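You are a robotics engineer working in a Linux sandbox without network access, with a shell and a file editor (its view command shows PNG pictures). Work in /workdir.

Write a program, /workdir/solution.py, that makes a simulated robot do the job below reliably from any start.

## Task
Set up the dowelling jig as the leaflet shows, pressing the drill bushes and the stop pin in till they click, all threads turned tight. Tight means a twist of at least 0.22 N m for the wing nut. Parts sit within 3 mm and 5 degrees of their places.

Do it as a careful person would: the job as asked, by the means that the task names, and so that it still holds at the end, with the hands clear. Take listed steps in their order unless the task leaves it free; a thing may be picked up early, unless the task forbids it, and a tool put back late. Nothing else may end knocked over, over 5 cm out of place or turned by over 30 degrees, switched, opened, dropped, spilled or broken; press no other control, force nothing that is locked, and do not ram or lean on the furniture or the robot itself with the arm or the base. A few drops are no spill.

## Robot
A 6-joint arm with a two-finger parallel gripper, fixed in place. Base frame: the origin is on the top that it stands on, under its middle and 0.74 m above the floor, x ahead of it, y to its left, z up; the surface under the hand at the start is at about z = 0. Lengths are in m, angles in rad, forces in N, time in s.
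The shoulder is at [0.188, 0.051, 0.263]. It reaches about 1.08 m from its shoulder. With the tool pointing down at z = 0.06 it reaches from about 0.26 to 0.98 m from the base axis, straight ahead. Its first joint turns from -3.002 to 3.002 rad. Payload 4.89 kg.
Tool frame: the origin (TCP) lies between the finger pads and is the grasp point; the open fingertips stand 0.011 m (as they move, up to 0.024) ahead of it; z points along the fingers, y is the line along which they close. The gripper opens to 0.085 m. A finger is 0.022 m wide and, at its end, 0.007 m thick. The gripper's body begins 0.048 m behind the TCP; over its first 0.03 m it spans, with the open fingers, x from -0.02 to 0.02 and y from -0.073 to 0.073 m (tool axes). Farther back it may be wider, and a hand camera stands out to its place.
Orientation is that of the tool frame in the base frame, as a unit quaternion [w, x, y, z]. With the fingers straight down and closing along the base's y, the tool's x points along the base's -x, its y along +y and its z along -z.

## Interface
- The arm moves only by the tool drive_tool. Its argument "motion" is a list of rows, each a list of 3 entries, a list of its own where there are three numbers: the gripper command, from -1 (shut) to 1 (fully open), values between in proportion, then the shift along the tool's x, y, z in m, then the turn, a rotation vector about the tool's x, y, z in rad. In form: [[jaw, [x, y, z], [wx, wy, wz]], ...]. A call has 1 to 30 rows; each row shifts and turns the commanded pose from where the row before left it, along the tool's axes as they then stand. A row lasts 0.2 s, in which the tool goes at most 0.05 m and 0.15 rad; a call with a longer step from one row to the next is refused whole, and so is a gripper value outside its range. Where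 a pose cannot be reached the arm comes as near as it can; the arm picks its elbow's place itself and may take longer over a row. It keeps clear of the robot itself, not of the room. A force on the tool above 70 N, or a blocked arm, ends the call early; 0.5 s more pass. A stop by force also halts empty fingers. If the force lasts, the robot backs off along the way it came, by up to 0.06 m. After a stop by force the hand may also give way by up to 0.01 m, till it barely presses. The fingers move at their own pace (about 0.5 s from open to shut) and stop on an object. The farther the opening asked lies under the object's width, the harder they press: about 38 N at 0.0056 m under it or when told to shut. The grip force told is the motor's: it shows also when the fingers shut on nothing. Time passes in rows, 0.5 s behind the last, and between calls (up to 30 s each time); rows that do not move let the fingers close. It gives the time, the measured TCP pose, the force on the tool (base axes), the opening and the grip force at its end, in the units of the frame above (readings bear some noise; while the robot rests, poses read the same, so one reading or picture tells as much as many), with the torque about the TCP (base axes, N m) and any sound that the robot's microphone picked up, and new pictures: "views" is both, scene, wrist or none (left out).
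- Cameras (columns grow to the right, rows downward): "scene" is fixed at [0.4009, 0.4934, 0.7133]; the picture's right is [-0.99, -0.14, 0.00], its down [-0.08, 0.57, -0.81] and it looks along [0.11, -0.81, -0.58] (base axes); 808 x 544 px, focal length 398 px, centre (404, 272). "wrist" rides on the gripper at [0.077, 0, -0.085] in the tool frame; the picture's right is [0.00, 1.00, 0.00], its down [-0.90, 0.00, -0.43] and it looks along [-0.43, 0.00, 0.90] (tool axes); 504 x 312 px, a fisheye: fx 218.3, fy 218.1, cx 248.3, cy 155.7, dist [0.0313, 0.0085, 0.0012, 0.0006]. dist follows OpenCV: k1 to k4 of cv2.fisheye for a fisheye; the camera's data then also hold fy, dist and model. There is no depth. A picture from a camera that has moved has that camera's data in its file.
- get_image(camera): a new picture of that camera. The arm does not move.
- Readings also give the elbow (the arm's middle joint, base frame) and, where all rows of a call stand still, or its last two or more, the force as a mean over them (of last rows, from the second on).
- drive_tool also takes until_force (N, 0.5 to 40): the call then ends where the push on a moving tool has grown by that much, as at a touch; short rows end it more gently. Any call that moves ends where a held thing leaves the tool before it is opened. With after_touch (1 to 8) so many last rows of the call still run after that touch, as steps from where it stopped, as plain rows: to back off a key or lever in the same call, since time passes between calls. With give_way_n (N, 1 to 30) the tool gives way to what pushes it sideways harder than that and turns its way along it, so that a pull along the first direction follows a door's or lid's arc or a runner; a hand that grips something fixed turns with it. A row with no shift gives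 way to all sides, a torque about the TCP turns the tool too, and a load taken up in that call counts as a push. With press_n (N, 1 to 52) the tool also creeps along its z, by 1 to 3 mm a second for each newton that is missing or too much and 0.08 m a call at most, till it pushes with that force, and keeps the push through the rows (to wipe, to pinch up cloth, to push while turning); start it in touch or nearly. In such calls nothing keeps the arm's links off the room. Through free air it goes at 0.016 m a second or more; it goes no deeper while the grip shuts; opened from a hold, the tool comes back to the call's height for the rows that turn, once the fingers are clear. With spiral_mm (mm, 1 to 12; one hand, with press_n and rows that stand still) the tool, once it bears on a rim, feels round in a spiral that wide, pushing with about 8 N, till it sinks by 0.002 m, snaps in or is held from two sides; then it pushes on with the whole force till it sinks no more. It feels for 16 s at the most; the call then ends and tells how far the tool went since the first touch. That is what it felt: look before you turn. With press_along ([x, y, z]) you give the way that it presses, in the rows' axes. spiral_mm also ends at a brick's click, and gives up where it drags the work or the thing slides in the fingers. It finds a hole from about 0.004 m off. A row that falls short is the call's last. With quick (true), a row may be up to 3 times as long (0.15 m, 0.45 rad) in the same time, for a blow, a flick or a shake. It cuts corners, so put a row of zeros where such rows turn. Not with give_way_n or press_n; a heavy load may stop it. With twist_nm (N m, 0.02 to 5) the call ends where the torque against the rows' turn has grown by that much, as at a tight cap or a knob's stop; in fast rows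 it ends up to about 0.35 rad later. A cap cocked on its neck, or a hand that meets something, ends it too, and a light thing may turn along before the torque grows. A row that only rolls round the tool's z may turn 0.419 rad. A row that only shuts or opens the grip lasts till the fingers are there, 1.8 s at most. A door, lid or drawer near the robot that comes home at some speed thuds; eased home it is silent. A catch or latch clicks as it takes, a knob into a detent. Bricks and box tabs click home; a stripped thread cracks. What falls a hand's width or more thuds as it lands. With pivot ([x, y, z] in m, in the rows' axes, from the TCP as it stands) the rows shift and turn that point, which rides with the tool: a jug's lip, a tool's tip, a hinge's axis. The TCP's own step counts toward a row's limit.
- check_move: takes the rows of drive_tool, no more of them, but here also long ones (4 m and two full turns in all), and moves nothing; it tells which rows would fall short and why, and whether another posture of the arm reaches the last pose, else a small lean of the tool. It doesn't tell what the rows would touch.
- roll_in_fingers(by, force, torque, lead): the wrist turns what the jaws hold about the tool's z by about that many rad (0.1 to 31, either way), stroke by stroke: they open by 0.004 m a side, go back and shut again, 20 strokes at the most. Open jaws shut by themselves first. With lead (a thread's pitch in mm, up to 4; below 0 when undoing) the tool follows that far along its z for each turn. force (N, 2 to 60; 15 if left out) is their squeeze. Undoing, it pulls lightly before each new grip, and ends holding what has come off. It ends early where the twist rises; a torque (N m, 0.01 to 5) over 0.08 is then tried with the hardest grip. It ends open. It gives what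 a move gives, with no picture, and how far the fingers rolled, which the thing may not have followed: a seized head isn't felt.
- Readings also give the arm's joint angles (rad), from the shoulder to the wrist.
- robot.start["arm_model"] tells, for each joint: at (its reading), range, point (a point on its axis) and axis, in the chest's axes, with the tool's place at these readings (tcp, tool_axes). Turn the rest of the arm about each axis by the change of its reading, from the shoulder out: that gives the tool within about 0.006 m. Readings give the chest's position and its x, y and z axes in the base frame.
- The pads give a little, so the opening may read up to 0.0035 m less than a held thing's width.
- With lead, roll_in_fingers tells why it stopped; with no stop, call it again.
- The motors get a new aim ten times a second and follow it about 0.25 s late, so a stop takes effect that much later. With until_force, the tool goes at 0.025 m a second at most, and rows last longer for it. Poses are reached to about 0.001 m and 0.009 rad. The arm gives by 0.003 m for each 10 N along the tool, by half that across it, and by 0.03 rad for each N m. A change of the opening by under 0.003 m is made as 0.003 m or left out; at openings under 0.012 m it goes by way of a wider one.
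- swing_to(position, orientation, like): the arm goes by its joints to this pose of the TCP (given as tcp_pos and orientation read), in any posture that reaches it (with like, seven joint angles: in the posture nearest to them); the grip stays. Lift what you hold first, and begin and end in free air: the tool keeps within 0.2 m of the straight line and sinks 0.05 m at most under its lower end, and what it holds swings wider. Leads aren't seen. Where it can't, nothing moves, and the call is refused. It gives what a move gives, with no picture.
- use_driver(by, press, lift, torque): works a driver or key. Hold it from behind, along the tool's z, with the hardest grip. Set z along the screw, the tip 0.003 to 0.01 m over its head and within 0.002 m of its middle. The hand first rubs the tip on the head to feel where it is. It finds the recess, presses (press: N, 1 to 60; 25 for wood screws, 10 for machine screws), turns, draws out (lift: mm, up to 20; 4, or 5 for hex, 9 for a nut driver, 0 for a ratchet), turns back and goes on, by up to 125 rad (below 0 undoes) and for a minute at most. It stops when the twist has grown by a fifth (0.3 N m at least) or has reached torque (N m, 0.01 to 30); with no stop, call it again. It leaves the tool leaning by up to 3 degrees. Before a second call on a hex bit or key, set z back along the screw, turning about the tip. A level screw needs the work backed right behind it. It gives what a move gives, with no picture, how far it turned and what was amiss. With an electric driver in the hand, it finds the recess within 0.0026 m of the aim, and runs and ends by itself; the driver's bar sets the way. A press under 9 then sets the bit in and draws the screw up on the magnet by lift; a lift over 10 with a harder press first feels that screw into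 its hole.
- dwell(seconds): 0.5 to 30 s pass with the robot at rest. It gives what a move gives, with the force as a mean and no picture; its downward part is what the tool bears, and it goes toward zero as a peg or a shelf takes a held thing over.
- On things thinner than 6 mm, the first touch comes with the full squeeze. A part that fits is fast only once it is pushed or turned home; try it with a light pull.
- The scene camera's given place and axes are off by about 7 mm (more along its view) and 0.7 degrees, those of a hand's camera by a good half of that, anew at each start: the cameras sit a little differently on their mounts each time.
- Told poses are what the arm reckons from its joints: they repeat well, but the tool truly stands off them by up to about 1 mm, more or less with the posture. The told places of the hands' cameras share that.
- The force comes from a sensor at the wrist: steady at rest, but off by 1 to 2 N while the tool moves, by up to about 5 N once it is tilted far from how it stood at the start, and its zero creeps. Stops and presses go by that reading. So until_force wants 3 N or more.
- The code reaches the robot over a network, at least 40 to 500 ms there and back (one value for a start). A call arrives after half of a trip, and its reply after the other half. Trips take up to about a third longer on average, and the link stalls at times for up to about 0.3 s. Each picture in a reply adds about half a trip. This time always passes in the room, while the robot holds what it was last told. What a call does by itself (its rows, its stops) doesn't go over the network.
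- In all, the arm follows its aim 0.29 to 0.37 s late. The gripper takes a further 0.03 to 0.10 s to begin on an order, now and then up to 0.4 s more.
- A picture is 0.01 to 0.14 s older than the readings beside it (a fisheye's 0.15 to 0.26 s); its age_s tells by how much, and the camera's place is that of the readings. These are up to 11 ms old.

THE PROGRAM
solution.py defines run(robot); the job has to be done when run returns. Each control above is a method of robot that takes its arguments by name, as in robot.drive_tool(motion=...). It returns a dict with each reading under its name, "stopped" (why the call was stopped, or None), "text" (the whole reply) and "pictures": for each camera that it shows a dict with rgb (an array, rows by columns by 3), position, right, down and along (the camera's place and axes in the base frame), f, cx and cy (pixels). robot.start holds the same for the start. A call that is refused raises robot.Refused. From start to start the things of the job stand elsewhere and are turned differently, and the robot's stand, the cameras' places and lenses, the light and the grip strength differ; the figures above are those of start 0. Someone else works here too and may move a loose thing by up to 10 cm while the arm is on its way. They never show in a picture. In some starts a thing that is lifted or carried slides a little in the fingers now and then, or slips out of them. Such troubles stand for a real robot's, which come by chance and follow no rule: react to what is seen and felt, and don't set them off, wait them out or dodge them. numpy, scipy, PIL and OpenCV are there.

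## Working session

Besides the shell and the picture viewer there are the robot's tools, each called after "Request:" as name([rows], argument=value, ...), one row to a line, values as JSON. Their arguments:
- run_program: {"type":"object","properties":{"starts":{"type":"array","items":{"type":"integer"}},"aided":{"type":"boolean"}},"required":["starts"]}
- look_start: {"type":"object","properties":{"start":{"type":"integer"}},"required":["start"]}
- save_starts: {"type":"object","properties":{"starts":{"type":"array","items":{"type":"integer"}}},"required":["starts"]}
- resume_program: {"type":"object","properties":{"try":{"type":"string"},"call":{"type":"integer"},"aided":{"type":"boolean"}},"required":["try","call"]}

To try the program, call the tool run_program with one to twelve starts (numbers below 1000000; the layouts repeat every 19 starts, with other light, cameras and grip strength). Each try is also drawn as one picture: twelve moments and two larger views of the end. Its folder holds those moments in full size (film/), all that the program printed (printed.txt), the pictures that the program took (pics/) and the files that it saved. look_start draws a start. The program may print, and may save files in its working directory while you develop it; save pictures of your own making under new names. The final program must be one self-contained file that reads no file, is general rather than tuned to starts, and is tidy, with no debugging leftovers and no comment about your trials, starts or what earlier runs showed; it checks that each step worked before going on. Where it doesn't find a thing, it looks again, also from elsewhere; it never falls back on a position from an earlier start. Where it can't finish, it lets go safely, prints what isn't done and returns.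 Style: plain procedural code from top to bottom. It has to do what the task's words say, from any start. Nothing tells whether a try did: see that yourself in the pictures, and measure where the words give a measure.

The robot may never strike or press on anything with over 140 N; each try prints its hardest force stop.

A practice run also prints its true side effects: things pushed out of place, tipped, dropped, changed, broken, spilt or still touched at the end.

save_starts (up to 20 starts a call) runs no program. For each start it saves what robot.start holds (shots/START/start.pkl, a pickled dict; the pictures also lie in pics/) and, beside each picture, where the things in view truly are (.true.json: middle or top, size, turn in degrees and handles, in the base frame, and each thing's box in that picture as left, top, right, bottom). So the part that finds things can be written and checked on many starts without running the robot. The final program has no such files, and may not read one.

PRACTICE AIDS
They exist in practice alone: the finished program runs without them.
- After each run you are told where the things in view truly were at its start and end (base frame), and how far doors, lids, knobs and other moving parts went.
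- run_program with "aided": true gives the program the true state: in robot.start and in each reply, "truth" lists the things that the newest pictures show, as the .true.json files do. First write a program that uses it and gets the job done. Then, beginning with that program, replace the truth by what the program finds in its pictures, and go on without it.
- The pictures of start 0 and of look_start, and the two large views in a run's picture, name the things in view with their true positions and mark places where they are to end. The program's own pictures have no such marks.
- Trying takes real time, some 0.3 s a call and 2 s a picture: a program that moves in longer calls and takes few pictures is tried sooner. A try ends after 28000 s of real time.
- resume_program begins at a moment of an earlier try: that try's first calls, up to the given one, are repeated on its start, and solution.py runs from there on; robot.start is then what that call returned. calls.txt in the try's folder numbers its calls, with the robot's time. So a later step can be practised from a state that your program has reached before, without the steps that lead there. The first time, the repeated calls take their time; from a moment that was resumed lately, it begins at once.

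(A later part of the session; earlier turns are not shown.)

```bash
cd /workdir; ls runs/003_start0 runs/003_start0/pics | head -20; head -12 runs/003_start0/calls.txt | cut -c1-200; cat > tmp/v1.py <<'E'
import pickle,numpy as np,cv2
L=pickle.load(open('runs/003_start0/log.pkl','rb'))
print(L[4][0]['text'])
print(L[0][1]['truth'][:2], L[0][1]['taken'])
ims=[g['pictures']['wrist']['rgb'][:,:,::-1].copy() for r,g in L]
for i,m in enumerate(ims): cv2.putText(m,str(i),(5,25),0,.8,(0,255,0),2)
cv2.imwrite('tmp/a.png',np.vstack([np.hstack(ims[3*k:3*k+3]) for k in range(6)]))
E
python3 tmp/v1.py
```

```text
runs/003_start0:
calls.txt
film
film.png
log.pkl
pics
printed.txt
solution.py

runs/003_start0/pics:
000_scene.json
000_scene.png
000_wrist.json
000_wrist.png
002_wrist.json
002_wrist.png
004_wrist.json
004_wrist.png
007_wrist.json
007_wrist.png
1 2.3 s drive_tool
2 2.4 s get_image
3 4.6 s drive_tool
4 4.8 s get_image
5 6.8 s drive_tool
6 6.9 s get_image
7 8.9 s drive_tool
8 9.1 s get_image
9 10.8 s drive_tool
10 11.0 s get_image
11 13.2 s drive_tool
12 13.4 s get_image
time: 10.8
tcp_pos: [0.3893, -0.1442, 0.1064]
orientation: [0.201, 0.0, 0.98, 0.0]
contact_force: [0.1, 0.5, 1.9]
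ft_torque: [-0.05, 0.11, -0.05]
width: 0.0852
grip_force: 0.0
joint angles: [-1.061, 0.089, 0.0, 2.784, 3.079, 1.22, -1.025]
elbow: [0.084, -0.0289, 0.686]
out of reach, approached as far as the arm can: row 5 (row 5: the arm would meet the robot's body; short by 0.034 m and 0.0 rad)
joints allow a turn about the tool's z of: [4.014, -1.92]
chest position: [-0.0003, -0.0001, 0.2629]
chest axes: [[1.0, 0.0, 0.0], [0.0, 1.0, 0.0], [0.0, 0.0, 1.0]]
[{'name': 'jig riser', 'centre': [0.739, -0.314, 0.012], 'size': [0.028, 0.028, 0.024], 'yaw': 135.0, 'tilt': 0, 'foot_top_z': [0.0, 0.024]}, {'name': 'jig riser', 'centre': [0.807, -0.18, 0.012], 'size': [0.028, 0.028, 0.024], 'yaw': 9.0, 'tilt': 0, 'foot_top_z': [0.0, 0.024]}] 
```

View /workdir/tmp/a.png

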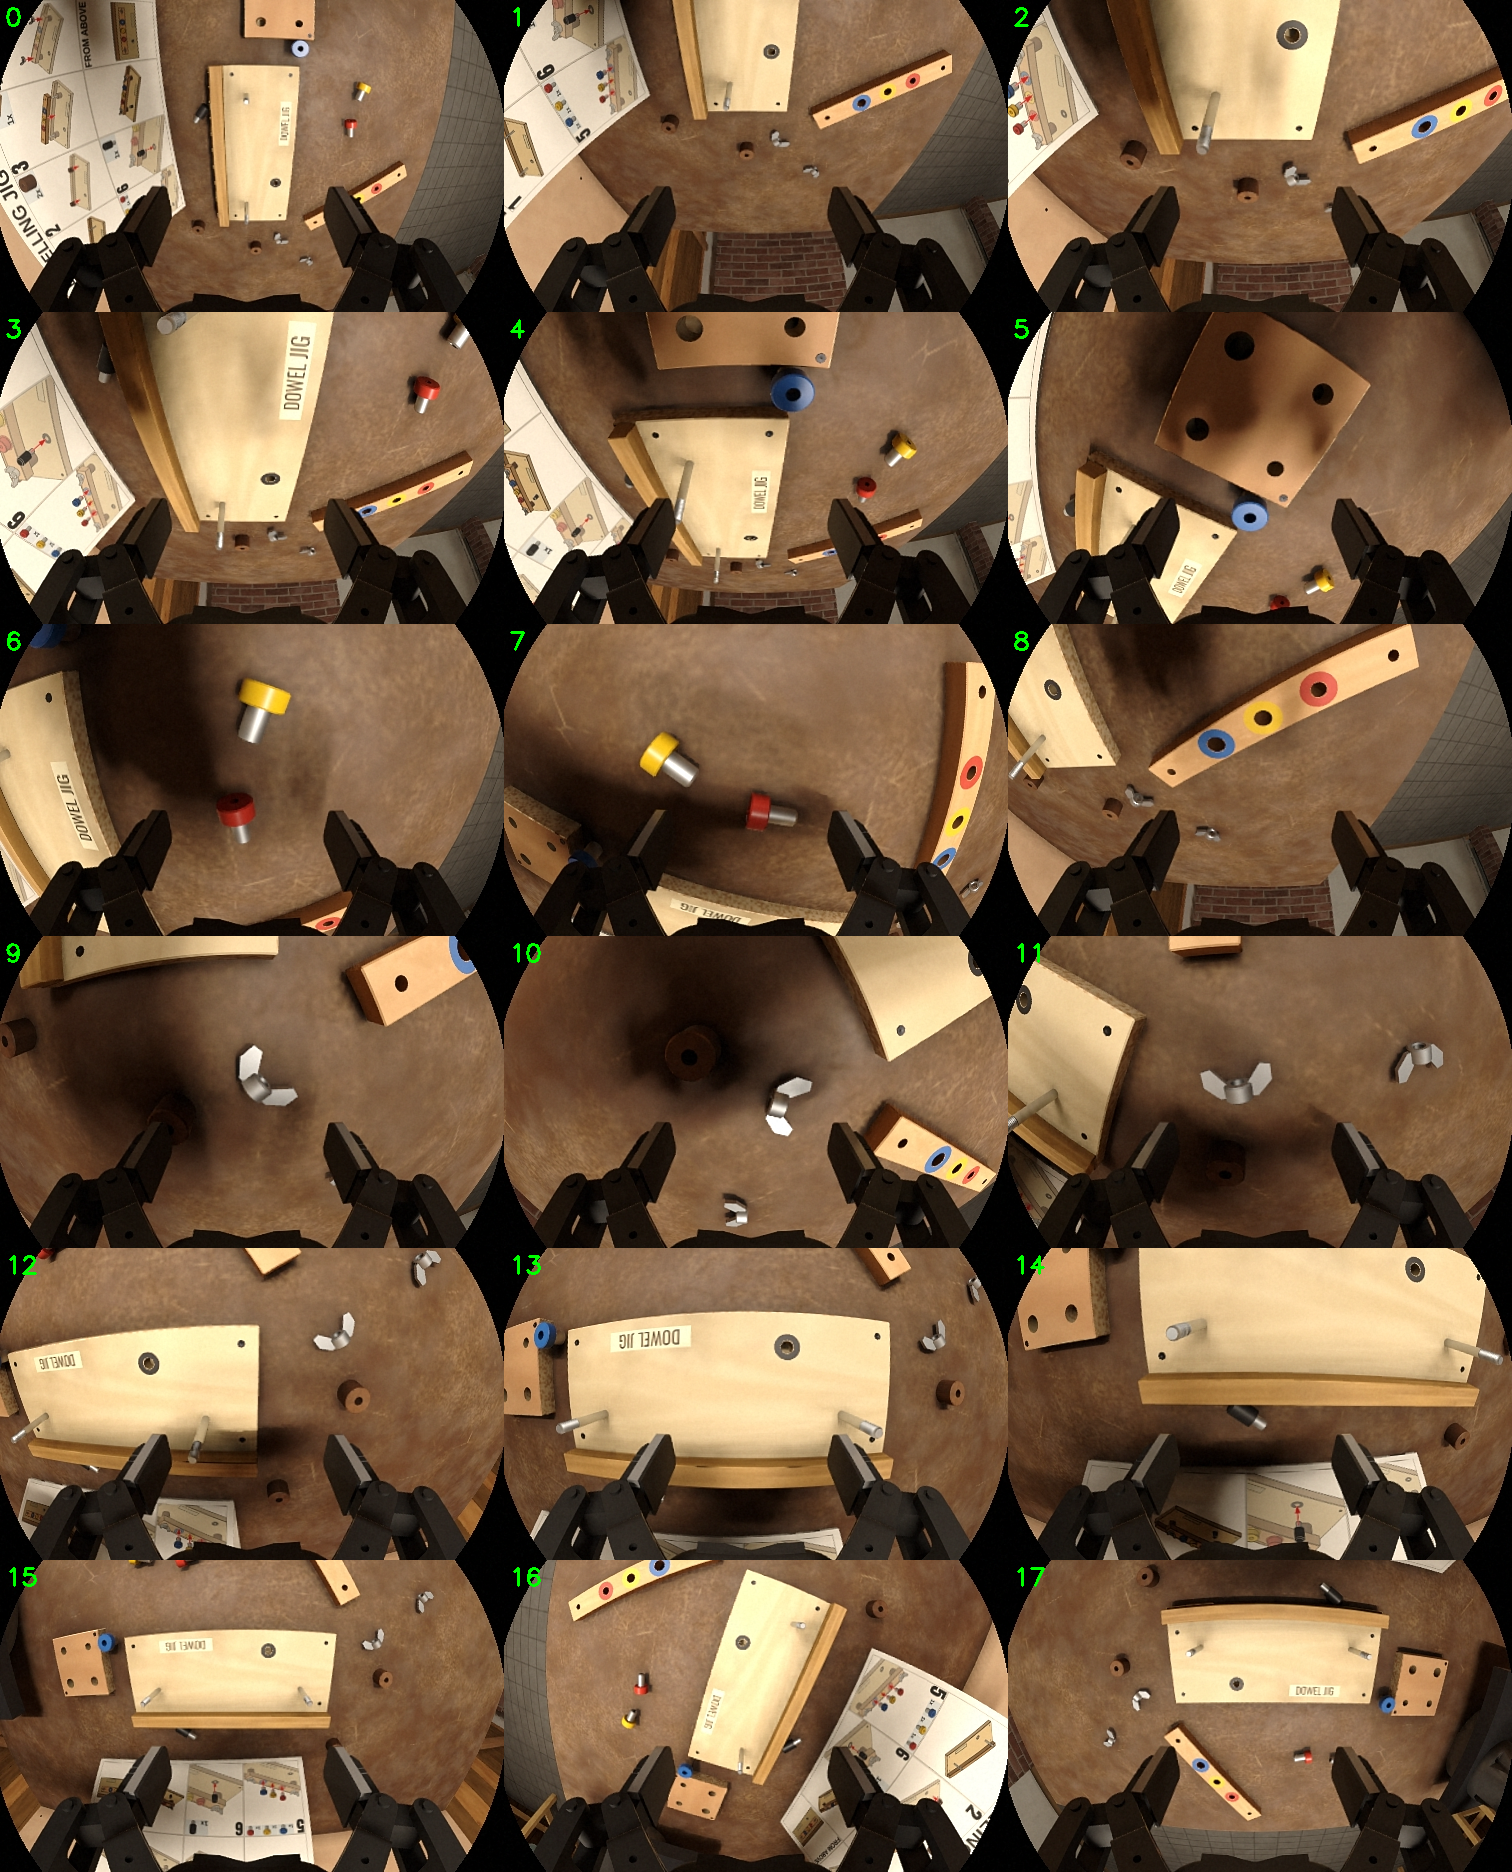

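```bash
cd /workdir; cat > tmp/cam.py <<'E'
import numpy as np, cv2, pickle
from scipy.spatial.transform import Rotation as Rot
np.set_printoptions(precision=4,suppress=True,linewidth=200)
def campose(p,c=np.zeros(6)):
    R=np.array([p['right'],p['down'],p['along']]).T; R=Rot.from_matrix(R).as_matrix()
    return p['position']+R@c[:3], R@Rot.from_rotvec(c[3:6]).as_matrix()
def proj(p,X,c=np.zeros(6)):
    o,R=campose(p,c); Y=(np.asarray(X)-o)@R
    r=np.hypot(Y[...,0],Y[...,1])+1e-12; t=np.arctan2(r,Y[...,2]); k=p['dist']; t2=t*t
    td=t*(1+t2*(k[0]+t2*(k[1]+t2*(k[2]+t2*k[3]))))
    s=1+(c[6] if len(c)>6 else 0); dx,dy=(c[7],c[8]) if len(c)>6 else (0,0)
    return np.stack([p['cx']+dx+s*p['f']*td*Y[...,0]/r,p['cy']+dy+s*p['fy']*td*Y[...,1]/r],-1)
def ray(p,uv,c=np.zeros(6)):
    o,R=campose(p,c); uv=np.asarray(uv,float); x=(uv[...,0]-p['cx'])/p['f']; y=(uv[...,1]-p['cy'])/p['fy']
    td=np.hypot(x,y)+1e-12; t=td.copy(); k=p['dist']
    for _ in range(8):
        t2=t*t; t=td/(1+t2*(k[0]+t2*(k[1]+t2*(k[2]+t2*k[3]))))
    return o,np.stack([np.sin(t)*x/td,np.sin(t)*y/td,np.cos(t)],-1)@R.T
def onz(p,uv,z,c=np.zeros(6)):
    o,d=ray(p,uv,c); return o+d*((z-o[2])/d[...,2])[...,None]
def ortho(p,O,ex,ey,w,h,res,c=np.zeros(6)):
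    u,v=np.meshgrid((np.arange(w)-w/2)*res,(np.arange(h)-h/2)*res)
    m=proj(p,np.array(O)+u[...,None]*np.array(ex)+v[...,None]*np.array(ey),c).astype(np.float32)
    return cv2.remap(p['rgb'],m[...,0],m[...,1],cv2.INTER_CUBIC)
def blob(p,uv,rad):
    g=p['rgb'].astype(float).mean(2); uv=np.array(uv,float)
    yy,xx=np.mgrid[:g.shape[0],:g.shape[1]]
    for _ in range(4):
        d=np.hypot(xx-uv[0],yy-uv[1]); bg=np.median(g[(d>rad)&(d<rad+2)]); lo=np.percentile(g[d<rad],8)
        w=np.clip((bg*.9-g)/(max(bg*.55-lo*.5,1)),0,1)*(d<rad)
        uv=np.array([(w*xx).sum(),(w*yy).sum()])/w.sum()
    return uv
E
cat > tmp/ba.py <<'E'
import sys; sys.path.insert(0,'tmp')
from cam import *
from scipy.optimize import least_squares
L=pickle.load(open('runs/003_start0/log.pkl','rb')); P=[g['pictures']['wrist'] for r,g in L]
def loc(i,x,y): return (x-504*(i%3),y-312*(i//3))
O={'sFL':[(0,279,212),(1,777,103),(2,1298,128),(3,278,512),(8,1099,756),(10,901,1030),(11,1107,1030),(12,241,1343),(13,877,1333),(15,328,1642),(16,752,1581),(17,1183,1694)],
'sBL':[(0,236,216),(1,716,103),(2,1194,128),(9,80,951),(11,1084,1136),(12,242,1439),(15,322,1702),(16,821,1610),(17,1175,1631)],
'sFR':[(0,290,75),(4,769,434),(6,48,698),(12,15,1364),(13,577,1342),(15,133,1646),(16,696,1753),(17,1368,1694)],
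'sBR':[(0,231,75),(4,655,435),(14,1161,1356),(15,139,1704),(16,750,1768),(17,1374,1634)],
'pin':[(0,275,183),(1,771,51),(2,1292,35),(3,270,479),(8,1052,689),(12,148,1363),(13,786,1347),(14,1415,1269),(15,267,1650),(16,742,1642),(17,1237,1684)],
'hB':[(0,260,23),(4,689,328),(5,1197,429),(15,93,1682),(16,687,1784),(17,1412,1671),(14,1033,1320)][:0],
}
rad={'pin':.011}
obs=[]
X0={}
for k,v in O.items():
    if not v: continue
    pts=[]
    for i,x,y in v:
        uv=loc(i,x,y); X=onz(P[i],uv,0.018); dist=np.linalg.norm(X-P[i]['position'])
        uv=blob(P[i],uv,rad.get(k,.004)*218/dist+1.5); obs.append((k,i,uv)); pts.append(onz(P[i],uv,.018))
    X0[k]=np.mean(pts,0)
K=list(X0)
for nc in (6,9):
    def f(x):
        c=x[:nc]; X=dict(zip(K,x[nc:].reshape(-1,3)))
        return np.concatenate([proj(P[i],X[k],c)-uv for k,i,uv in obs])
    r=least_squares(f,np.r_[np.zeros(nc),np.concatenate([X0[k] for k in K])],loss='soft_l1',f_scale=.3,x_scale='jac')
    print(r.x[:nc],np.median(abs(r.fun)),np.abs(r.fun).max()); X=dict(zip(K,r.x[nc:].reshape(-1,3))); print(X)
    ex=(X['sFR']+X['sBR']-X['sFL']-X['sBL']); ex/=np.linalg.norm(ex); ey=np.cross([0,0,1],ex); C=(X['sFR']+X['sBR']+X['sFL']+X['sBL'])/4
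    print({k:np.array([(X[k]-C)@ex,(X[k]-C)@ey,X[k][2]]) for k in K})
    if nc==6: pickle.dump((r.x[:6],C,ex,ey),open('tmp/cal0.pkl','wb'))
for (k,i,uv),e in zip(obs,r.fun.reshape(-1,2)):
    if abs(e).max()>.5: print(k,i,e)
E
python3 tmp/ba.py
```

```text
[-0.0002  0.0046  0.0058  0.0028  0.0009 -0.0005] 0.12826320452600015 10.475560676553982
{'sFL': array([ 0.694 , -0.13  ,  0.0177]), 'sBL': array([ 0.694 , -0.2263,  0.0175]), 'sFR': array([ 0.4038, -0.1297,  0.0182]), 'sBR': array([ 0.4038, -0.2256,  0.0177]), 'pin': array([ 0.609 , -0.1449,  0.0176])}
{'sFL': array([-0.145 , -0.0481,  0.0177]), 'sBL': array([-0.1452,  0.0481,  0.0175]), 'sFR': array([ 0.1452, -0.048 ,  0.0182]), 'sBR': array([0.145 , 0.048 , 0.0177]), 'pin': array([-0.0601, -0.0331,  0.0176])}
[-0.0003  0.0045  0.0056  0.0033 -0.0104 -0.0016  0.0009 -2.5463 -0.1276] 0.11298435233885584 10.27194365008188
{'sFL': array([ 0.6939, -0.1301,  0.0177]), 'sBL': array([ 0.6939, -0.2263,  0.0177]), 'sFR': array([ 0.4037, -0.1298,  0.0184]), 'sBR': array([ 0.4038, -0.2257,  0.0177]), 'pin': array([ 0.609 , -0.1449,  0.0176])}
{'sFL': array([-0.145 , -0.0481,  0.0177]), 'sBL': array([-0.1452,  0.0481,  0.0177]), 'sFR': array([ 0.1452, -0.0479,  0.0184]), 'sBR': array([0.145 , 0.0479, 0.0177]), 'pin': array([-0.0601, -0.0331,  0.0176])}
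sBL 11 [ 0.07   -0.6221]
sFR 17 [-10.2719  -1.2375]
sBR 15 [-2.2529  0.1618]
```

```bash
cd /workdir; cat > tmp/o1.py <<'E'
import sys; sys.path.insert(0,'tmp')
from cam import *
L=pickle.load(open('runs/003_start0/log.pkl','rb')); P=[g['pictures']['wrist'] for r,g in L]
c,C,ex,ey=pickle.load(open('tmp/cal0.pkl','rb'))
def grid(im,res,step,lab):
    im=im[:,:,::-1].copy(); h,w=im.shape[:2]; o=im.copy()
    for k in range(-40,41):
        x=int(round(w/2+k*step/res)); y=int(round(h/2+k*step/res))
        col=(0,255,0) if k%2==0 else (255,255,0)
        cv2.line(o,(x,0),(x,h),col,1); cv2.line(o,(0,y),(w,y),col,1)
    im=cv2.addWeighted(im,.82,o,.18,0); cv2.putText(im,lab,(5,20),0,.6,(0,255,0),2); return im
def v(i,ctr,yaw,w=400,h=400,res=.00015,step=.005,gain=1):
    a=np.radians(yaw); e=np.array([np.cos(a),np.sin(a),0]); f=np.array([np.sin(a),-np.cos(a),0])
    return grid(np.clip(ortho(P[i],ctr,e,f,w,h,res,c)*float(gain),0,255).astype(np.uint8),res,step,str(i))
r1=[v(9,(.781,-.12,.009),-139),v(10,(.781,-.12,.009),-139),v(11,(.781,-.12,.009),-139),v(10,(.807,-.18,.024),0,gain=4)]
r2=[v(6,(.427,.005,.013),-18),v(7,(.427,.005,.013),-18),v(7,(.497,-.006,.012),10),v(14,(.474,-.283,.009),-37,gain=1.5)]
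r3=[v(8,(.656,.046,.022),-57,1600,300,.000175)]
cv2.imwrite('tmp/a.png',np.vstack([np.hstack(r1),np.hstack(r2),np.hstack(r3)]))
E
python3 tmp/o1.py
```

```text
(no output)
```

View /workdir/tmp/a.png

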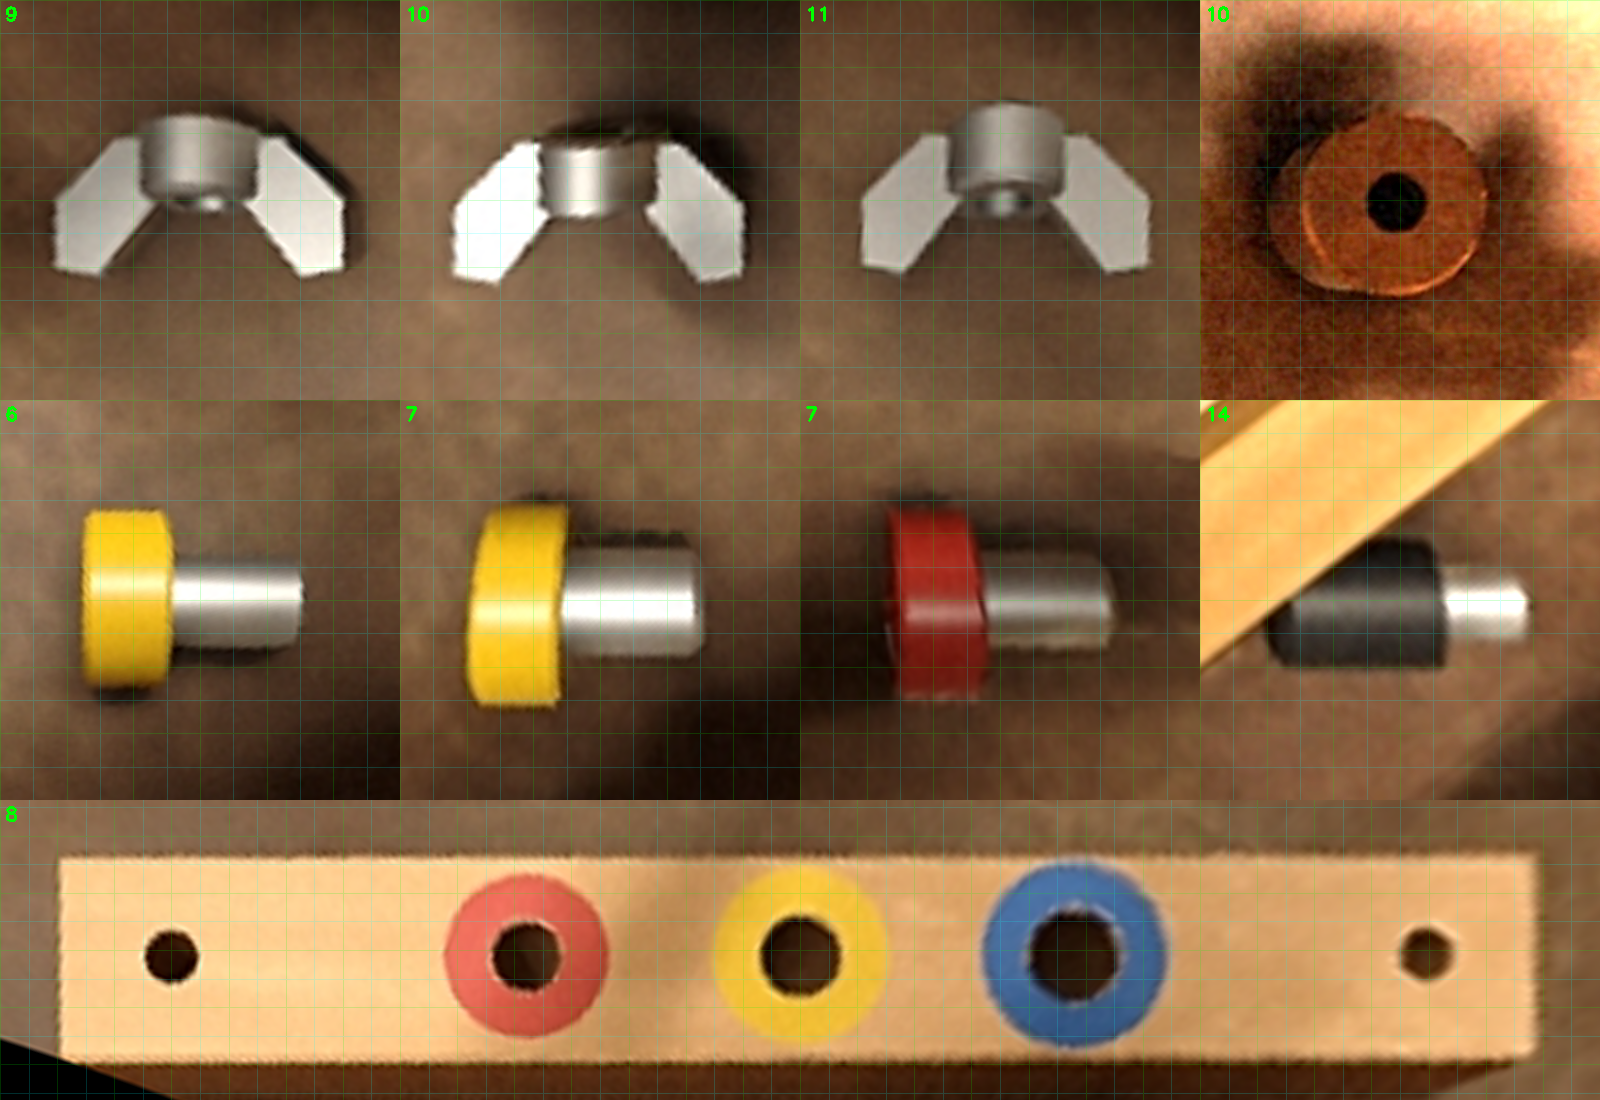

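```bash
cd /workdir; cat > tmp/o2.py <<'E'
exec(open('tmp/o1.py').read().split('r1=')[0])
Z=np.array([0,0,1.])
def J(x,y,z): return C*[1,1,0]+ex*x+ey*y+Z*z
def vv(i,O,e,f,w,h,res,step=.01,gain=1): return grid(np.clip(ortho(P[i],O,e,f,w,h,res,c)*float(gain),0,255).astype(np.uint8),res,step,str(i))
r1=[vv(13,J(0,0,.018),ex,-ey,900,450,.0004),vv(17,J(0.22,0,.024),ex,-ey,350,450,.0004),vv(5,J(0.22,0,.024),ex,-ey,350,450,.0004,gain=1.5)]
r2=[vv(17,J(0,0.02,.018),ex,-ey,900,450,.0004),vv(15,J(0.22,0,.024),ex,-ey,350,450,.0004),vv(14,J(0.13,0.04,.04),ex,-ey,350,450,.0004)]
r3=[vv(13,J(-.11,0.025,.05),ex,-Z,320,450,.0002,.005),vv(12,J(-.11,0.025,.05),ex,-Z,320,450,.0002,.005),vv(2,J(-.11,0.025,.05),ey,-Z,320,450,.0002,.005),vv(4,J(.11,0.025,.05),ey,-Z,320,450,.0002,.005),vv(4,J(.155,0.05,.03),ey,-Z,320,450,.0002,.005,2)]
cv2.imwrite('tmp/a.png',np.vstack([np.hstack(r1),np.hstack(r2),np.hstack(r3)]))
E
python3 tmp/o2.py
```

```text
(no output)
```

View /workdir/tmp/a.png

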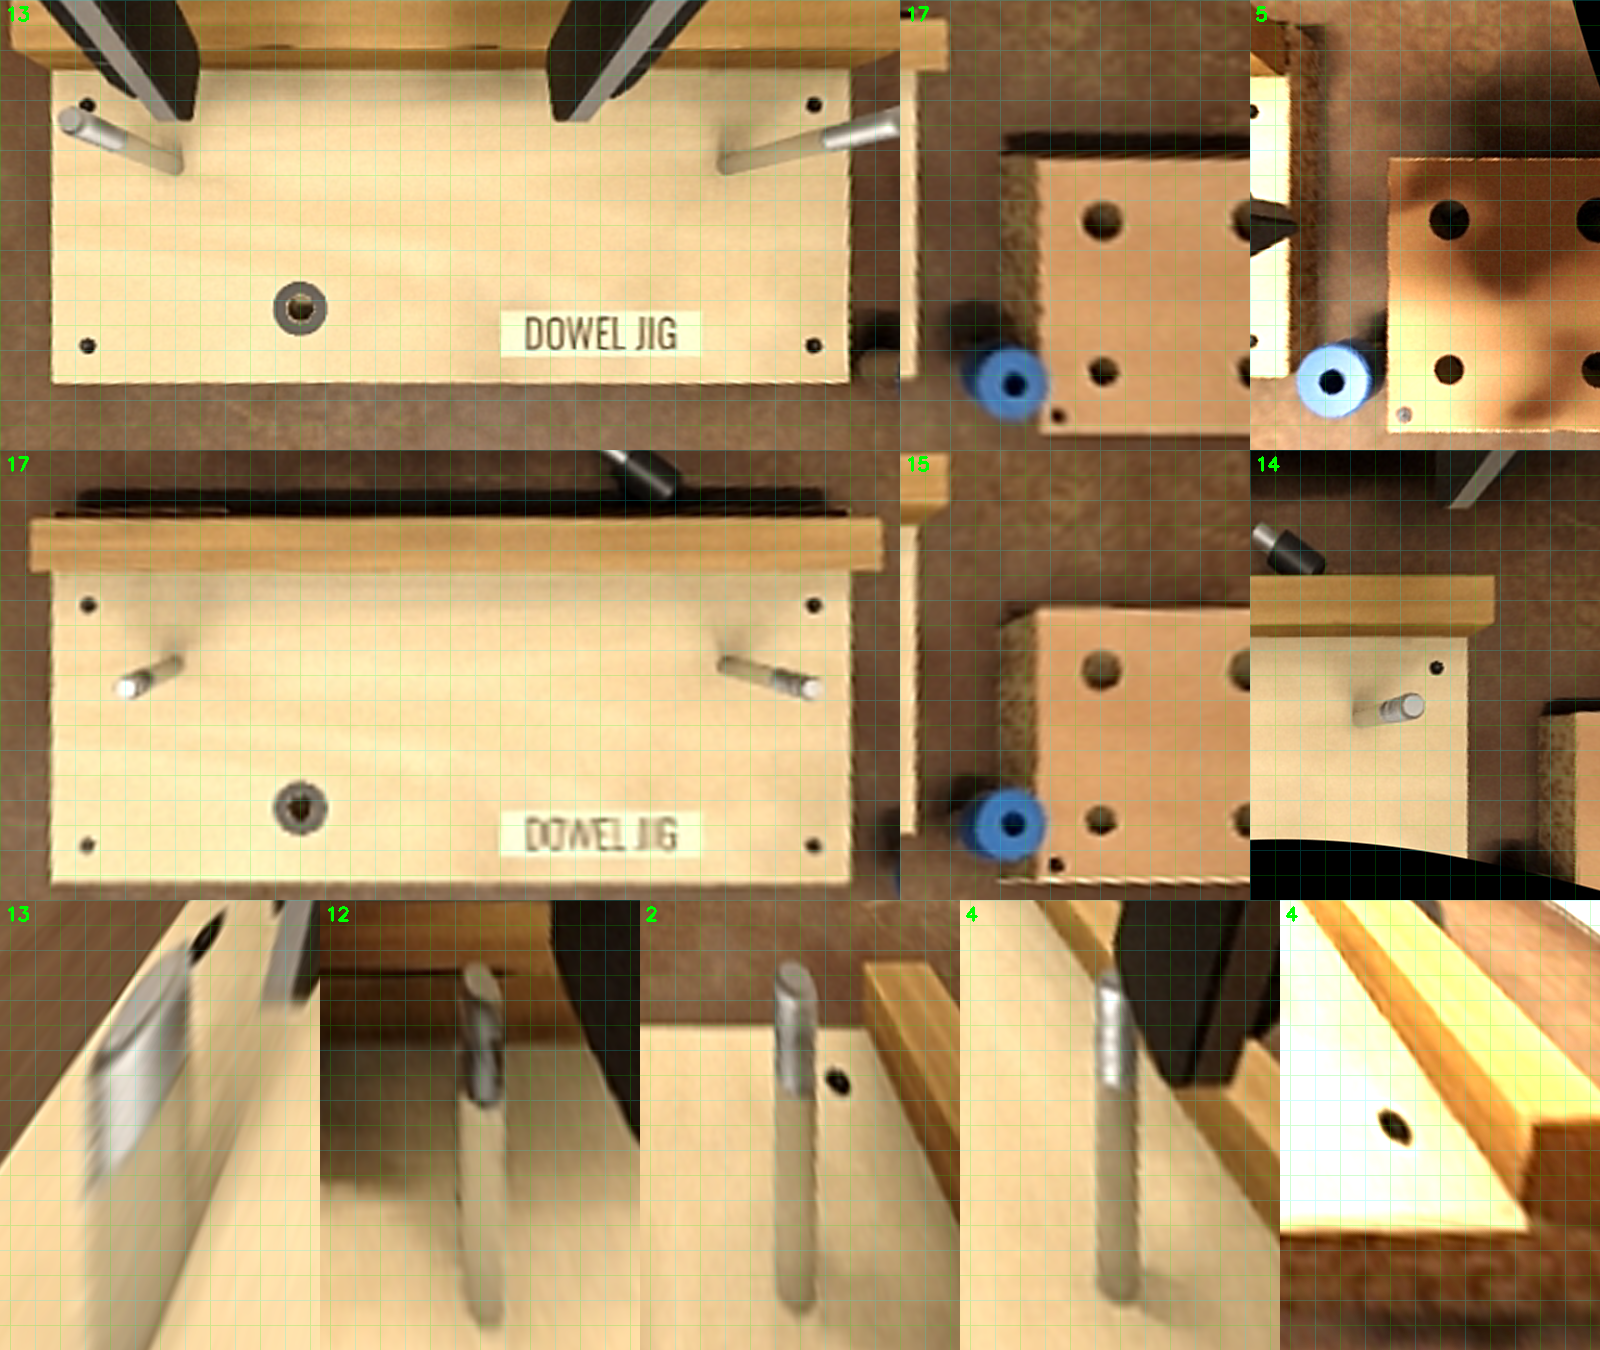

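```bash
cd /workdir; cat > tmp/xl.py <<'E'
import numpy as np, pickle, os, time, sys
from scipy.spatial.transform import Rotation as Rot
np.set_printoptions(precision=4,suppress=True,linewidth=200)
c0,C,ex,ey=pickle.load(open('/workdir/tmp/cal0.pkl','rb')); Z=np.array([0,0,1.]); ex[2]=0
def J(x,y,z): return C*[1,1,0]+ex*x+ey*y+Z*z
S={}; LOG=[]
def init(robot): S['robot']=robot; S['r']=robot.start; S['w']=min(.085,robot.start['width'])
def pose(r=None):
    r=r or S['r']; q=r['orientation']; return np.array(r['tcp_pos']),Rot.from_quat([q[1],q[2],q[3],q[0]]).as_matrix()
def down(yaw,tilt=0): return Rot.from_euler('z',yaw).as_matrix()@np.diag([-1.,1,-1])@Rot.from_euler('y',tilt).as_matrix()
def jaw(): return float(np.clip(S['w']/.0425-1,-1,1))
def extra(r): return [l for l in r['text'].split('\n') if l.split(':')[0] not in('time','tcp_pos','orientation','contact_force','mean force','ft_torque','width','grip_force','joint angles','elbow',"joints allow a turn about the tool's z of",'chest position','chest axes')]
def rep(lab,r=None):
    r=r or S['r']; print(lab,r['tcp_pos'],'F',r['contact_force'],'T',r['ft_torque'],'w',r['width'],r['grip_force'],'q7',r['joint angles'][-1],r['stopped'] or '',extra(r) or '')
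def drive(rows,lab=None,**k):
    S['r']=S['robot'].drive_tool(motion=[[float(j),[float(a) for a in d],[float(a) for a in w]] for j,d,w in rows],**k)
    if lab or S['r']['stopped']: rep(lab)
    return S['r']
def go(p,R=None,lab=None,step=.04,still=1,**k):
    p0,R0=pose(); R=R0 if R is None else R; rv=Rot.from_matrix(R0.T@R).as_rotvec(); d=np.array(p)-p0
    n=int(max(np.linalg.norm(d)/step,np.linalg.norm(rv)/0.14))+1
    rows=[[jaw(),(R0@Rot.from_rotvec(rv*i/n).as_matrix()).T@d/n,rv/n] for i in range(n)]+[[jaw(),[0,0,0],[0,0,0]]]*still
    while len(rows)>30: drive(rows[:30],**k); rows=rows[30:]
    return drive(rows,lab,**k)
def grip(w,lab=None): S['w']=w; return drive([[jaw(),[0,0,0],[0,0,0]]]*3,lab)
def up(h): return go(pose()[0]+Z*h)
def snap(cam='wrist'):
    g=S['robot'].get_image(camera=cam); LOG.append((S['r'],g)); pickle.dump(LOG,open('log.pkl','wb')); return g
def truth(name):
    g=snap(); print('  truth',[(t['centre'],t['yaw'],t['tilt']) for t in g.get('truth',[]) if name in t['name']])
def press(n=10,rows=6,lab='press',**k): return drive([[jaw(),[0,0,0],[0,0,0]]]*rows,lab,press_n=n,**k)
E
cat > solution.py <<'E'
exec(open('/workdir/tmp/xl.py').read())
def run(robot):
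    init(robot)
    go([0.55,-0.2,0.3],down(0)); go([0.8,0.05,0.08],down(0),'at')
    for i in range(3): drive([[1,[0,0,0],[0,0,0]]],'zero')
    for d in (.0003,.0003,.0003,-.0003,-.0003,-.0003,.001,-.001): drive([[1,[d,0,0],[0,0,0]]],'dx%g'%d)
    for w in (.085,.06,.04,.025,0):
        grip(w); go([0.8,0.05,0.03],down(0)); go([0.8,0.05,0.0],down(0),'touch',step=.002,still=0,until_force=4); drive([[jaw(),[0,0,0],[0,0,0]]]*2,'rest'); up(.02)
    print(robot.check_move(motion=[[1,[-.3,0,0],[0,0,0]]])); print(robot.check_move(motion=[[1,[.1,0,0],[0,0,0]]]))
    grip(.05); up(.1)
    for (x,y),sx,off in (((.807,-.18),-.11,0),((.739,-.314),.11,.002)):
        go([x,y,.13],down(0)); go([x,y,.032],down(0)); grip(0,'grip'); go([x,y,.13],down(0),'lifted'); truth('riser')
        go(J(sx+off,.025,.13),down(0),'above'); go(J(sx+off,.025,.115),down(0)); truth('riser')
        go(J(sx+off,.025,.09),down(0),'down',step=.002,still=0,until_force=5)
        if off: press(8,spiral_mm=4)
        p=pose()[0]; go([p[0],p[1],.045],down(0),'down2',step=.004,still=0,until_force=8); truth('riser')
        grip(.05); go(J(sx,.025,.13),down(0))
    a=np.radians(-57+180)
    go([.656,.046,.13],down(a)); grip(.06); go([.656,.046,.025],down(a)); grip(0,'grip'); up(.1); truth('bar')
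    go(J(0,.025,.13),down(np.radians(90))); go(J(0,.025,.11),down(np.arctan2(ex[1],ex[0])-np.pi+np.pi),'above') if False else None
    go(J(0,.025,.13),down(0),'above'); truth('bar')
    go(J(0,.025,.108),down(0),'above'); truth('bar'); snap('scene')
    go(J(0,.025,.06),down(0),'down',step=.002,still=0,until_force=6); truth('bar')
    press(8,spiral_mm=3); truth('bar')
    grip(.06); up(.08); truth('bar')
E
```

```text
(no output)
```

Request:
run_program(starts=[0], aided=true)

```text
start 0: the program ran to its end; ended at 137 s after 88 calls; force stops 0; side effects: none; picture: runs/004_start0/film.png
truly, at the start (base frame, m): jig riser middle [0.739, -0.314, 0.012], turned 135.0 degrees; jig riser middle [0.807, -0.18, 0.012], turned 9.0 degrees; guide bar middle [0.656, 0.046, 0.011], turned -57.0 degrees; red drill bush middle [0.497, -0.006, 0.012], turned 10.0 degrees; yellow drill bush middle [0.427, 0.005, 0.013], turned -18.0 degrees; blue drill bush middle [0.361, -0.118, 0.016], turned 166.0 degrees; stop pin middle [0.474, -0.283, 0.009], turned -37.0 degrees; wing nut middle [0.877, -0.036, 0.009], turned 55.0 degrees; wing nut middle [0.781, -0.12, 0.009], turned -139.0 degrees; jig leaflet middle [0.476, -0.444, 0.133], turned -177.0 degrees
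truly, at the end (base frame, m): jig riser middle [0.44, -0.201, 0.03], turned 135.0 degrees; jig riser middle [0.66, -0.202, 0.03], turned 12.0 degrees; guide bar middle [0.549, -0.201, 0.053], turned -180.0 degrees; red drill bush middle [0.497, -0.006, 0.012], turned 10.0 degrees; yellow drill bush middle [0.427, 0.005, 0.013], turned -18.0 degrees; blue drill bush middle [0.361, -0.118, 0.016], turned 166.0 degrees; stop pin middle [0.474, -0.283, 0.009], turned -37.0 degrees; wing nut middle [0.877, -0.036, 0.009], turned 55.0 degrees; wing nut middle [0.781, -0.12, 0.009], turned -139.0 degrees; jig leaflet middle [0.476, -0.444, 0.133], turned -177.0 degrees
 the force on the tool changed by as much as was asked; the commanded pose now lies on the row's line, as far along as the tool got ["stopped in row 4: the force on the tool changed by as much as was asked; the commanded pose now lies on the row's line, as far along as the tool got"]
press [0.44, -0.2018, 0.0505] F [-0.5, 0.7, 2.6] T [-0.05, -0.01, 0.02] w 0.0267 37.7 q7 -0.81 stopped in row 6: it sank and bears again, or is held from two sides; the commanded pose is now the measured one ['the tool went since the first touch: [0.0022, 0.0008, -0.0611]', 'stopped in row 6: it sank and bears again, or is held from two sides; the commanded pose is now the measured one']
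down2 [0.44, -0.2019, 0.0505] F [-0.4, 0.9, 1.7] T [-0.15, -0.02, 0.03] w 0.0267 37.9 q7 -0.81 stopped in row 2: the force on the tool changed by as much as was asked; the commanded pose now lies on the row's line, as far along as the tool got ["stopped in row 2: the force on the tool changed by as much as was asked; the commanded pose now lies on the row's line, as far along as the tool got"]
  truth [([0.44, -0.202, 0.03], 135.0, 0), ([0.66, -0.203, 0.03], 12.0, 0)]
grip [0.6553, 0.0461, 0.0251] F [-0.8, 0.5, 1.0] T [0.01, 0.03, 0.08] w 0.036 37.6 q7 -2.297  
  truth [([0.656, 0.046, 0.111], -57.0, 0)]
above [0.549, -0.2036, 0.1298] F [-0.4, 0.1, -1.0] T [0.0, -0.07, 0.0] w 0.036 37.9 q7 -0.651  
  truth [([0.548, -0.203, 0.116], -180.0, 0)]
above [0.5489, -0.2025, 0.1077] F [-0.8, -0.3, -0.2] T [0.07, -0.11, 0.01] w 0.036 37.3 q7 -0.651  
  truth [([0.548, -0.202, 0.094], -180.0, 0)]
down [0.5499, -0.2027, 0.0993] F [1.1, 0.3, -1.3] T [-0.04, -0.01, 0.01] w 0.036 38.1 q7 -0.649 stopped in row 7: the force on the tool changed by as much as was asked; the commanded pose now lies on the row's line, as far along as the tool got ["stopped in row 7: the force on the tool changed by as much as was asked; the commanded pose now lies on the row's line, as far along as the tool got"]
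  truth [([0.549, -0.202, 0.085], -180.0, 1)]
press [0.5496, -0.2012, 0.0667] F [1.2, 0.7, 0.8] T [-0.08, 0.08, -0.08] w 0.036 38.2 q7 -0.648 stopped in row 6: it sank and bears again, or is held from two sides; the commanded pose is now the measured one ['the tool went since the first touch: [0.0, 0.0018, -0.0004]', 'stopped in row 6: it sank and bears again, or is held from two sides; the commanded pose is now the measured one']
  truth [([0.549, -0.201, 0.053], 180.0, 0)]
  truth [([0.549, -0.201, 0.053], -180.0, 0)]
```

```bash
cd /workdir; sed -i "s/r\['stopped'\] or '',extra(r) or ''/[l[:110] for l in extra(r)] or ''/" tmp/xl.py; cut -c1-210 runs/004_start0/printed.txt | head -44; tail -3 runs/004_start0/calls.txt; python3 -c "
exec(open('tmp/xl.py').read()); print(J(-.11,.025,0),J(.11,.025,0))"
```

```text
at [0.7999, 0.0501, 0.0798] F [-0.4, 0.0, 0.5] T [-0.01, -0.06, 0.02] w 0.0852 0.1 q7 -0.112  
zero [0.8, 0.0498, 0.0801] F [-0.2, -0.1, 0.5] T [0.0, -0.04, 0.02] w 0.0852 0.0 q7 -0.112  
zero [0.8, 0.0498, 0.08] F [-0.3, 0.0, 0.6] T [-0.01, -0.05, 0.02] w 0.0852 0.0 q7 -0.112  
zero [0.8, 0.0498, 0.0801] F [-0.1, 0.2, 0.5] T [-0.04, -0.03, 0.02] w 0.0852 0.0 q7 -0.112  
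dx0.0003 [0.8, 0.0498, 0.08] F [-0.3, 0.0, 0.6] T [-0.01, -0.05, 0.02] w 0.0852 0.1 q7 -0.112  
dx0.0003 [0.8, 0.0498, 0.08] F [-0.3, 0.1, 0.3] T [-0.02, -0.05, 0.02] w 0.0852 0.0 q7 -0.112  
dx0.0003 [0.7989, 0.0494, 0.0798] F [-0.4, 0.4, 1.1] T [-0.07, -0.06, 0.01] w 0.0852 0.0 q7 -0.113  
dx-0.0003 [0.799, 0.0495, 0.0798] F [-0.6, 0.4, 1.0] T [-0.06, -0.1, 0.03] w 0.0852 0.1 q7 -0.113  
dx-0.0003 [0.7997, 0.0497, 0.08] F [-0.9, 1.1, 0.6] T [-0.16, -0.13, 0.02] w 0.0852 0.1 q7 -0.112  
dx-0.0003 [0.7997, 0.0497, 0.08] F [-0.9, 1.3, 0.7] T [-0.19, -0.13, 0.01] w 0.0852 0.1 q7 -0.112  
dx0.001 [0.7987, 0.0495, 0.0799] F [-1.0, 1.1, 0.5] T [-0.13, -0.14, 0.01] w 0.0852 0.0 q7 -0.113  
dx-0.001 [0.7998, 0.0497, 0.0801] F [-1.3, 0.5, 0.7] T [-0.07, -0.19, 0.01] w 0.0852 0.1 q7 -0.112  
touch [0.8006, 0.0497, 0.0104] F [-0.7, 0.5, 2.4] T [-0.06, -0.06, 0.0] w 0.0852 0.1 q7 -0.112 stopped in row 13: the force on the tool changed by as much as was asked; the commanded pose now lies on the row's 
rest [0.8006, 0.0496, 0.0104] F [-0.8, 0.4, 2.0] T [-0.07, -0.07, 0.0] w 0.0852 0.1 q7 -0.112  
touch [0.8002, 0.0502, 0.0185] F [-1.1, -0.5, 1.6] T [0.06, -0.15, 0.0] w 0.06 0.1 q7 -0.112 stopped in row 8: the force on the tool changed by as much as was asked; the commanded pose now lies on the row's lin
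rest [0.8002, 0.0503, 0.0185] F [-0.9, -0.3, 1.3] T [0.04, -0.13, 0.02] w 0.06 0.1 q7 -0.112  
touch [0.7998, 0.0506, 0.022] F [0.1, 0.1, 1.6] T [-0.02, 0.08, 0.01] w 0.0399 0.2 q7 -0.112 stopped in row 6: the force on the tool changed by as much as was asked; the commanded pose now lies on the row's lin
rest [0.7999, 0.0506, 0.022] F [0.1, 0.1, 1.3] T [-0.01, 0.03, 0.01] w 0.0399 0.1 q7 -0.112  
touch [0.8003, 0.0506, 0.0234] F [-0.5, 0.3, 1.6] T [-0.02, -0.03, 0.01] w 0.0252 0.0 q7 -0.112 stopped in row 6: the force on the tool changed by as much as was asked; the commanded pose now lies on the row's 
rest [0.8003, 0.0506, 0.0234] F [-0.5, 0.4, 0.9] T [-0.04, -0.04, 0.01] w 0.0252 0.1 q7 -0.112  
touch [0.7999, 0.0493, 0.0235] F [-0.4, 0.1, 1.6] T [-0.02, 0.02, 0.02] w 0.0 29.3 q7 -0.113 stopped in row 6: the force on the tool changed by as much as was asked; the commanded pose now lies on the row's lin
rest [0.8, 0.0493, 0.0235] F [0.0, 0.5, 1.1] T [-0.05, 0.01, 0.01] w 0.0 28.7 q7 -0.113  
{'stopped': None, 'text': 'would fall short: row 1 (row 1: joint 3 at its end (1 is at the shoulder); short by 0.114 m and 0.0 rad; no clear posture reaches the last pose from here)', 'would fall short': 'row 1
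{'stopped': None, 'text': 'every row is in reach', 'every row is in reach': '', 'truth': [{'name': 'jig riser', 'centre': [0.739, -0.314, 0.012], 'size': [0.028, 0.028, 0.024], 'yaw': 135.0, 'tilt': 0, 'foot_to
grip [0.8074, -0.1798, 0.0321] F [-0.9, -0.4, 1.3] T [0.09, -0.15, 0.02] w 0.0276 37.7 q7 -0.408  
lifted [0.8069, -0.1797, 0.1302] F [-0.5, 1.1, -0.3] T [-0.15, -0.08, -0.01] w 0.0276 38.0 q7 -0.412  
  truth [([0.739, -0.314, 0.012], 135.0, 0), ([0.807, -0.179, 0.11], 9.0, 1)]
above [0.6584, -0.2038, 0.1303] F [0.0, 1.0, 1.2] T [-0.1, -0.02, 0.0] w 0.0276 37.8 q7 -0.539  
  truth [([0.739, -0.314, 0.012], 135.0, 0), ([0.659, -0.202, 0.095], 9.0, 0)]
down [0.6596, -0.2031, 0.0968] F [0.3, 1.1, 0.8] T [-0.06, -0.03, 0.02] w 0.0276 36.6 q7 -0.539 stopped in row 11: the force on the tool changed by as much as was asked; the commanded pose now lies on the row's
down2 [0.6597, -0.2031, 0.0497] F [-0.3, 1.0, 2.2] T [-0.12, -0.02, 0.01] w 0.0273 37.1 q7 -0.541 stopped in row 13: the force on the tool changed by as much as was asked; the commanded pose now lies on the row
  truth [([0.739, -0.314, 0.012], 135.0, 0), ([0.66, -0.203, 0.03], 11.0, 0)]
grip [0.739, -0.3141, 0.0324] F [-0.1, 0.2, 0.5] T [-0.03, -0.01, 0.02] w 0.0267 37.8 q7 -0.613  
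lifted [0.7388, -0.3139, 0.1295] F [0.4, 0.4, -0.4] T [-0.07, 0.04, 0.01] w 0.0267 37.1 q7 -0.611  
  truth [([0.739, -0.314, 0.109], 135.0, 0), ([0.66, -0.203, 0.03], 12.0, 0)]
above [0.4371, -0.2022, 0.1303] F [0.4, 0.6, 0.9] T [-0.07, 0.05, -0.01] w 0.0267 38.1 q7 -0.81  
  truth [([0.438, -0.202, 0.095], 135.0, 0), ([0.66, -0.203, 0.03], 12.0, 0)]
down [0.4379, -0.2027, 0.1119] F [0.0, 0.4, 1.7] T [-0.07, -0.1, 0.01] w 0.0267 38.1 q7 -0.81 stopped in row 4: the force on the tool changed by as much as was asked; the commanded pose now lies on the row's li
press [0.44, -0.2018, 0.0505] F [-0.5, 0.7, 2.6] T [-0.05, -0.01, 0.02] w 0.0267 37.7 q7 -0.81 stopped in row 6: it sank and bears again, or is held from two sides; the commanded pose is now the measured one ['
down2 [0.44, -0.2019, 0.0505] F [-0.4, 0.9, 1.7] T [-0.15, -0.02, 0.03] w 0.0267 37.9 q7 -0.81 stopped in row 2: the force on the tool changed by as much as was asked; the commanded pose now lies on the row's l
  truth [([0.44, -0.202, 0.03], 135.0, 0), ([0.66, -0.203, 0.03], 12.0, 0)]
grip [0.6553, 0.0461, 0.0251] F [-0.8, 0.5, 1.0] T [0.01, 0.03, 0.08] w 0.036 37.6 q7 -2.297  
  truth [([0.656, 0.046, 0.111], -57.0, 0)]
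above [0.549, -0.2036, 0.1298] F [-0.4, 0.1, -1.0] T [0.0, -0.07, 0.0] w 0.036 37.9 q7 -0.651  
86 135.5 s drive_tool
87 137.0 s drive_tool
88 137.2 s get_image
[ 0.6589 -0.2031  0.    ] [ 0.4389 -0.2027  0.    ]
```

```bash
cd /workdir; cat >> tmp/xl.py <<'E'
def adv(w): return float(np.interp(w,[0,.025,.04,.06,.085],[.0238,.0237,.0223,.0188,.0107]))
def flipgrasp(o,u,h,w,t=np.radians(50),clear=.0015):
    # o: bottom centre of lying part, u: its axis; the low finger corner lies under height h
    z=-(u*np.sin(t)+Z*np.cos(t)); x=-u*np.cos(t)+Z*np.sin(t); R=np.array([x,np.cross(z,x),z]).T
    corner=o+u*h; corner[2]=clear; p=corner-z*adv(w)+x*.011
    Rp=np.array([Z,np.cross(u,Z),u]).T
    return p,R,(Rp.T@(p-o),Rp.T@R)
def at(G,o,a):
    Rp=Rot.from_euler('z',a).as_matrix(); return o+Rp@G[0],Rp@G[1]
E
cat > solution.py <<'E'
exec(open('/workdir/tmp/xl.py').read())
def run(robot):
    init(robot); grip(.06)
    a=np.radians(-139); u=np.array([np.sin(a),-np.cos(a),0]); o=np.array([.781,-.12,.009])-u*.011
    p,R,G=flipgrasp(o,u,.0185,.042)
    go(p+Z*.16,R,'pre'); go(p+Z*.04,R); snap(); go(p,R,'at',step=.01); snap('scene'); grip(0,'grip'); up(.14); truth('nut')
    p,R=at(G,J(-.11,.0245,.078),np.radians(90))
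    go(p+Z*.05,R,'above'); truth('nut'); go(p+Z*.006,R); truth('nut'); snap('scene')
    go(p-Z*.01,R,'down',step=.001,still=0,until_force=4); truth('nut')
    press(8,spiral_mm=3,press_along=list(map(float,pose()[1].T@-Z))); truth('nut')
    grip(.06); truth('nut'); go(pose()[0]-pose()[1][:,2]*.05); truth('nut')
    go(J(-.11,.0245,.16),down(np.radians(90))); truth('nut')
E
```

```text
(no output)
```

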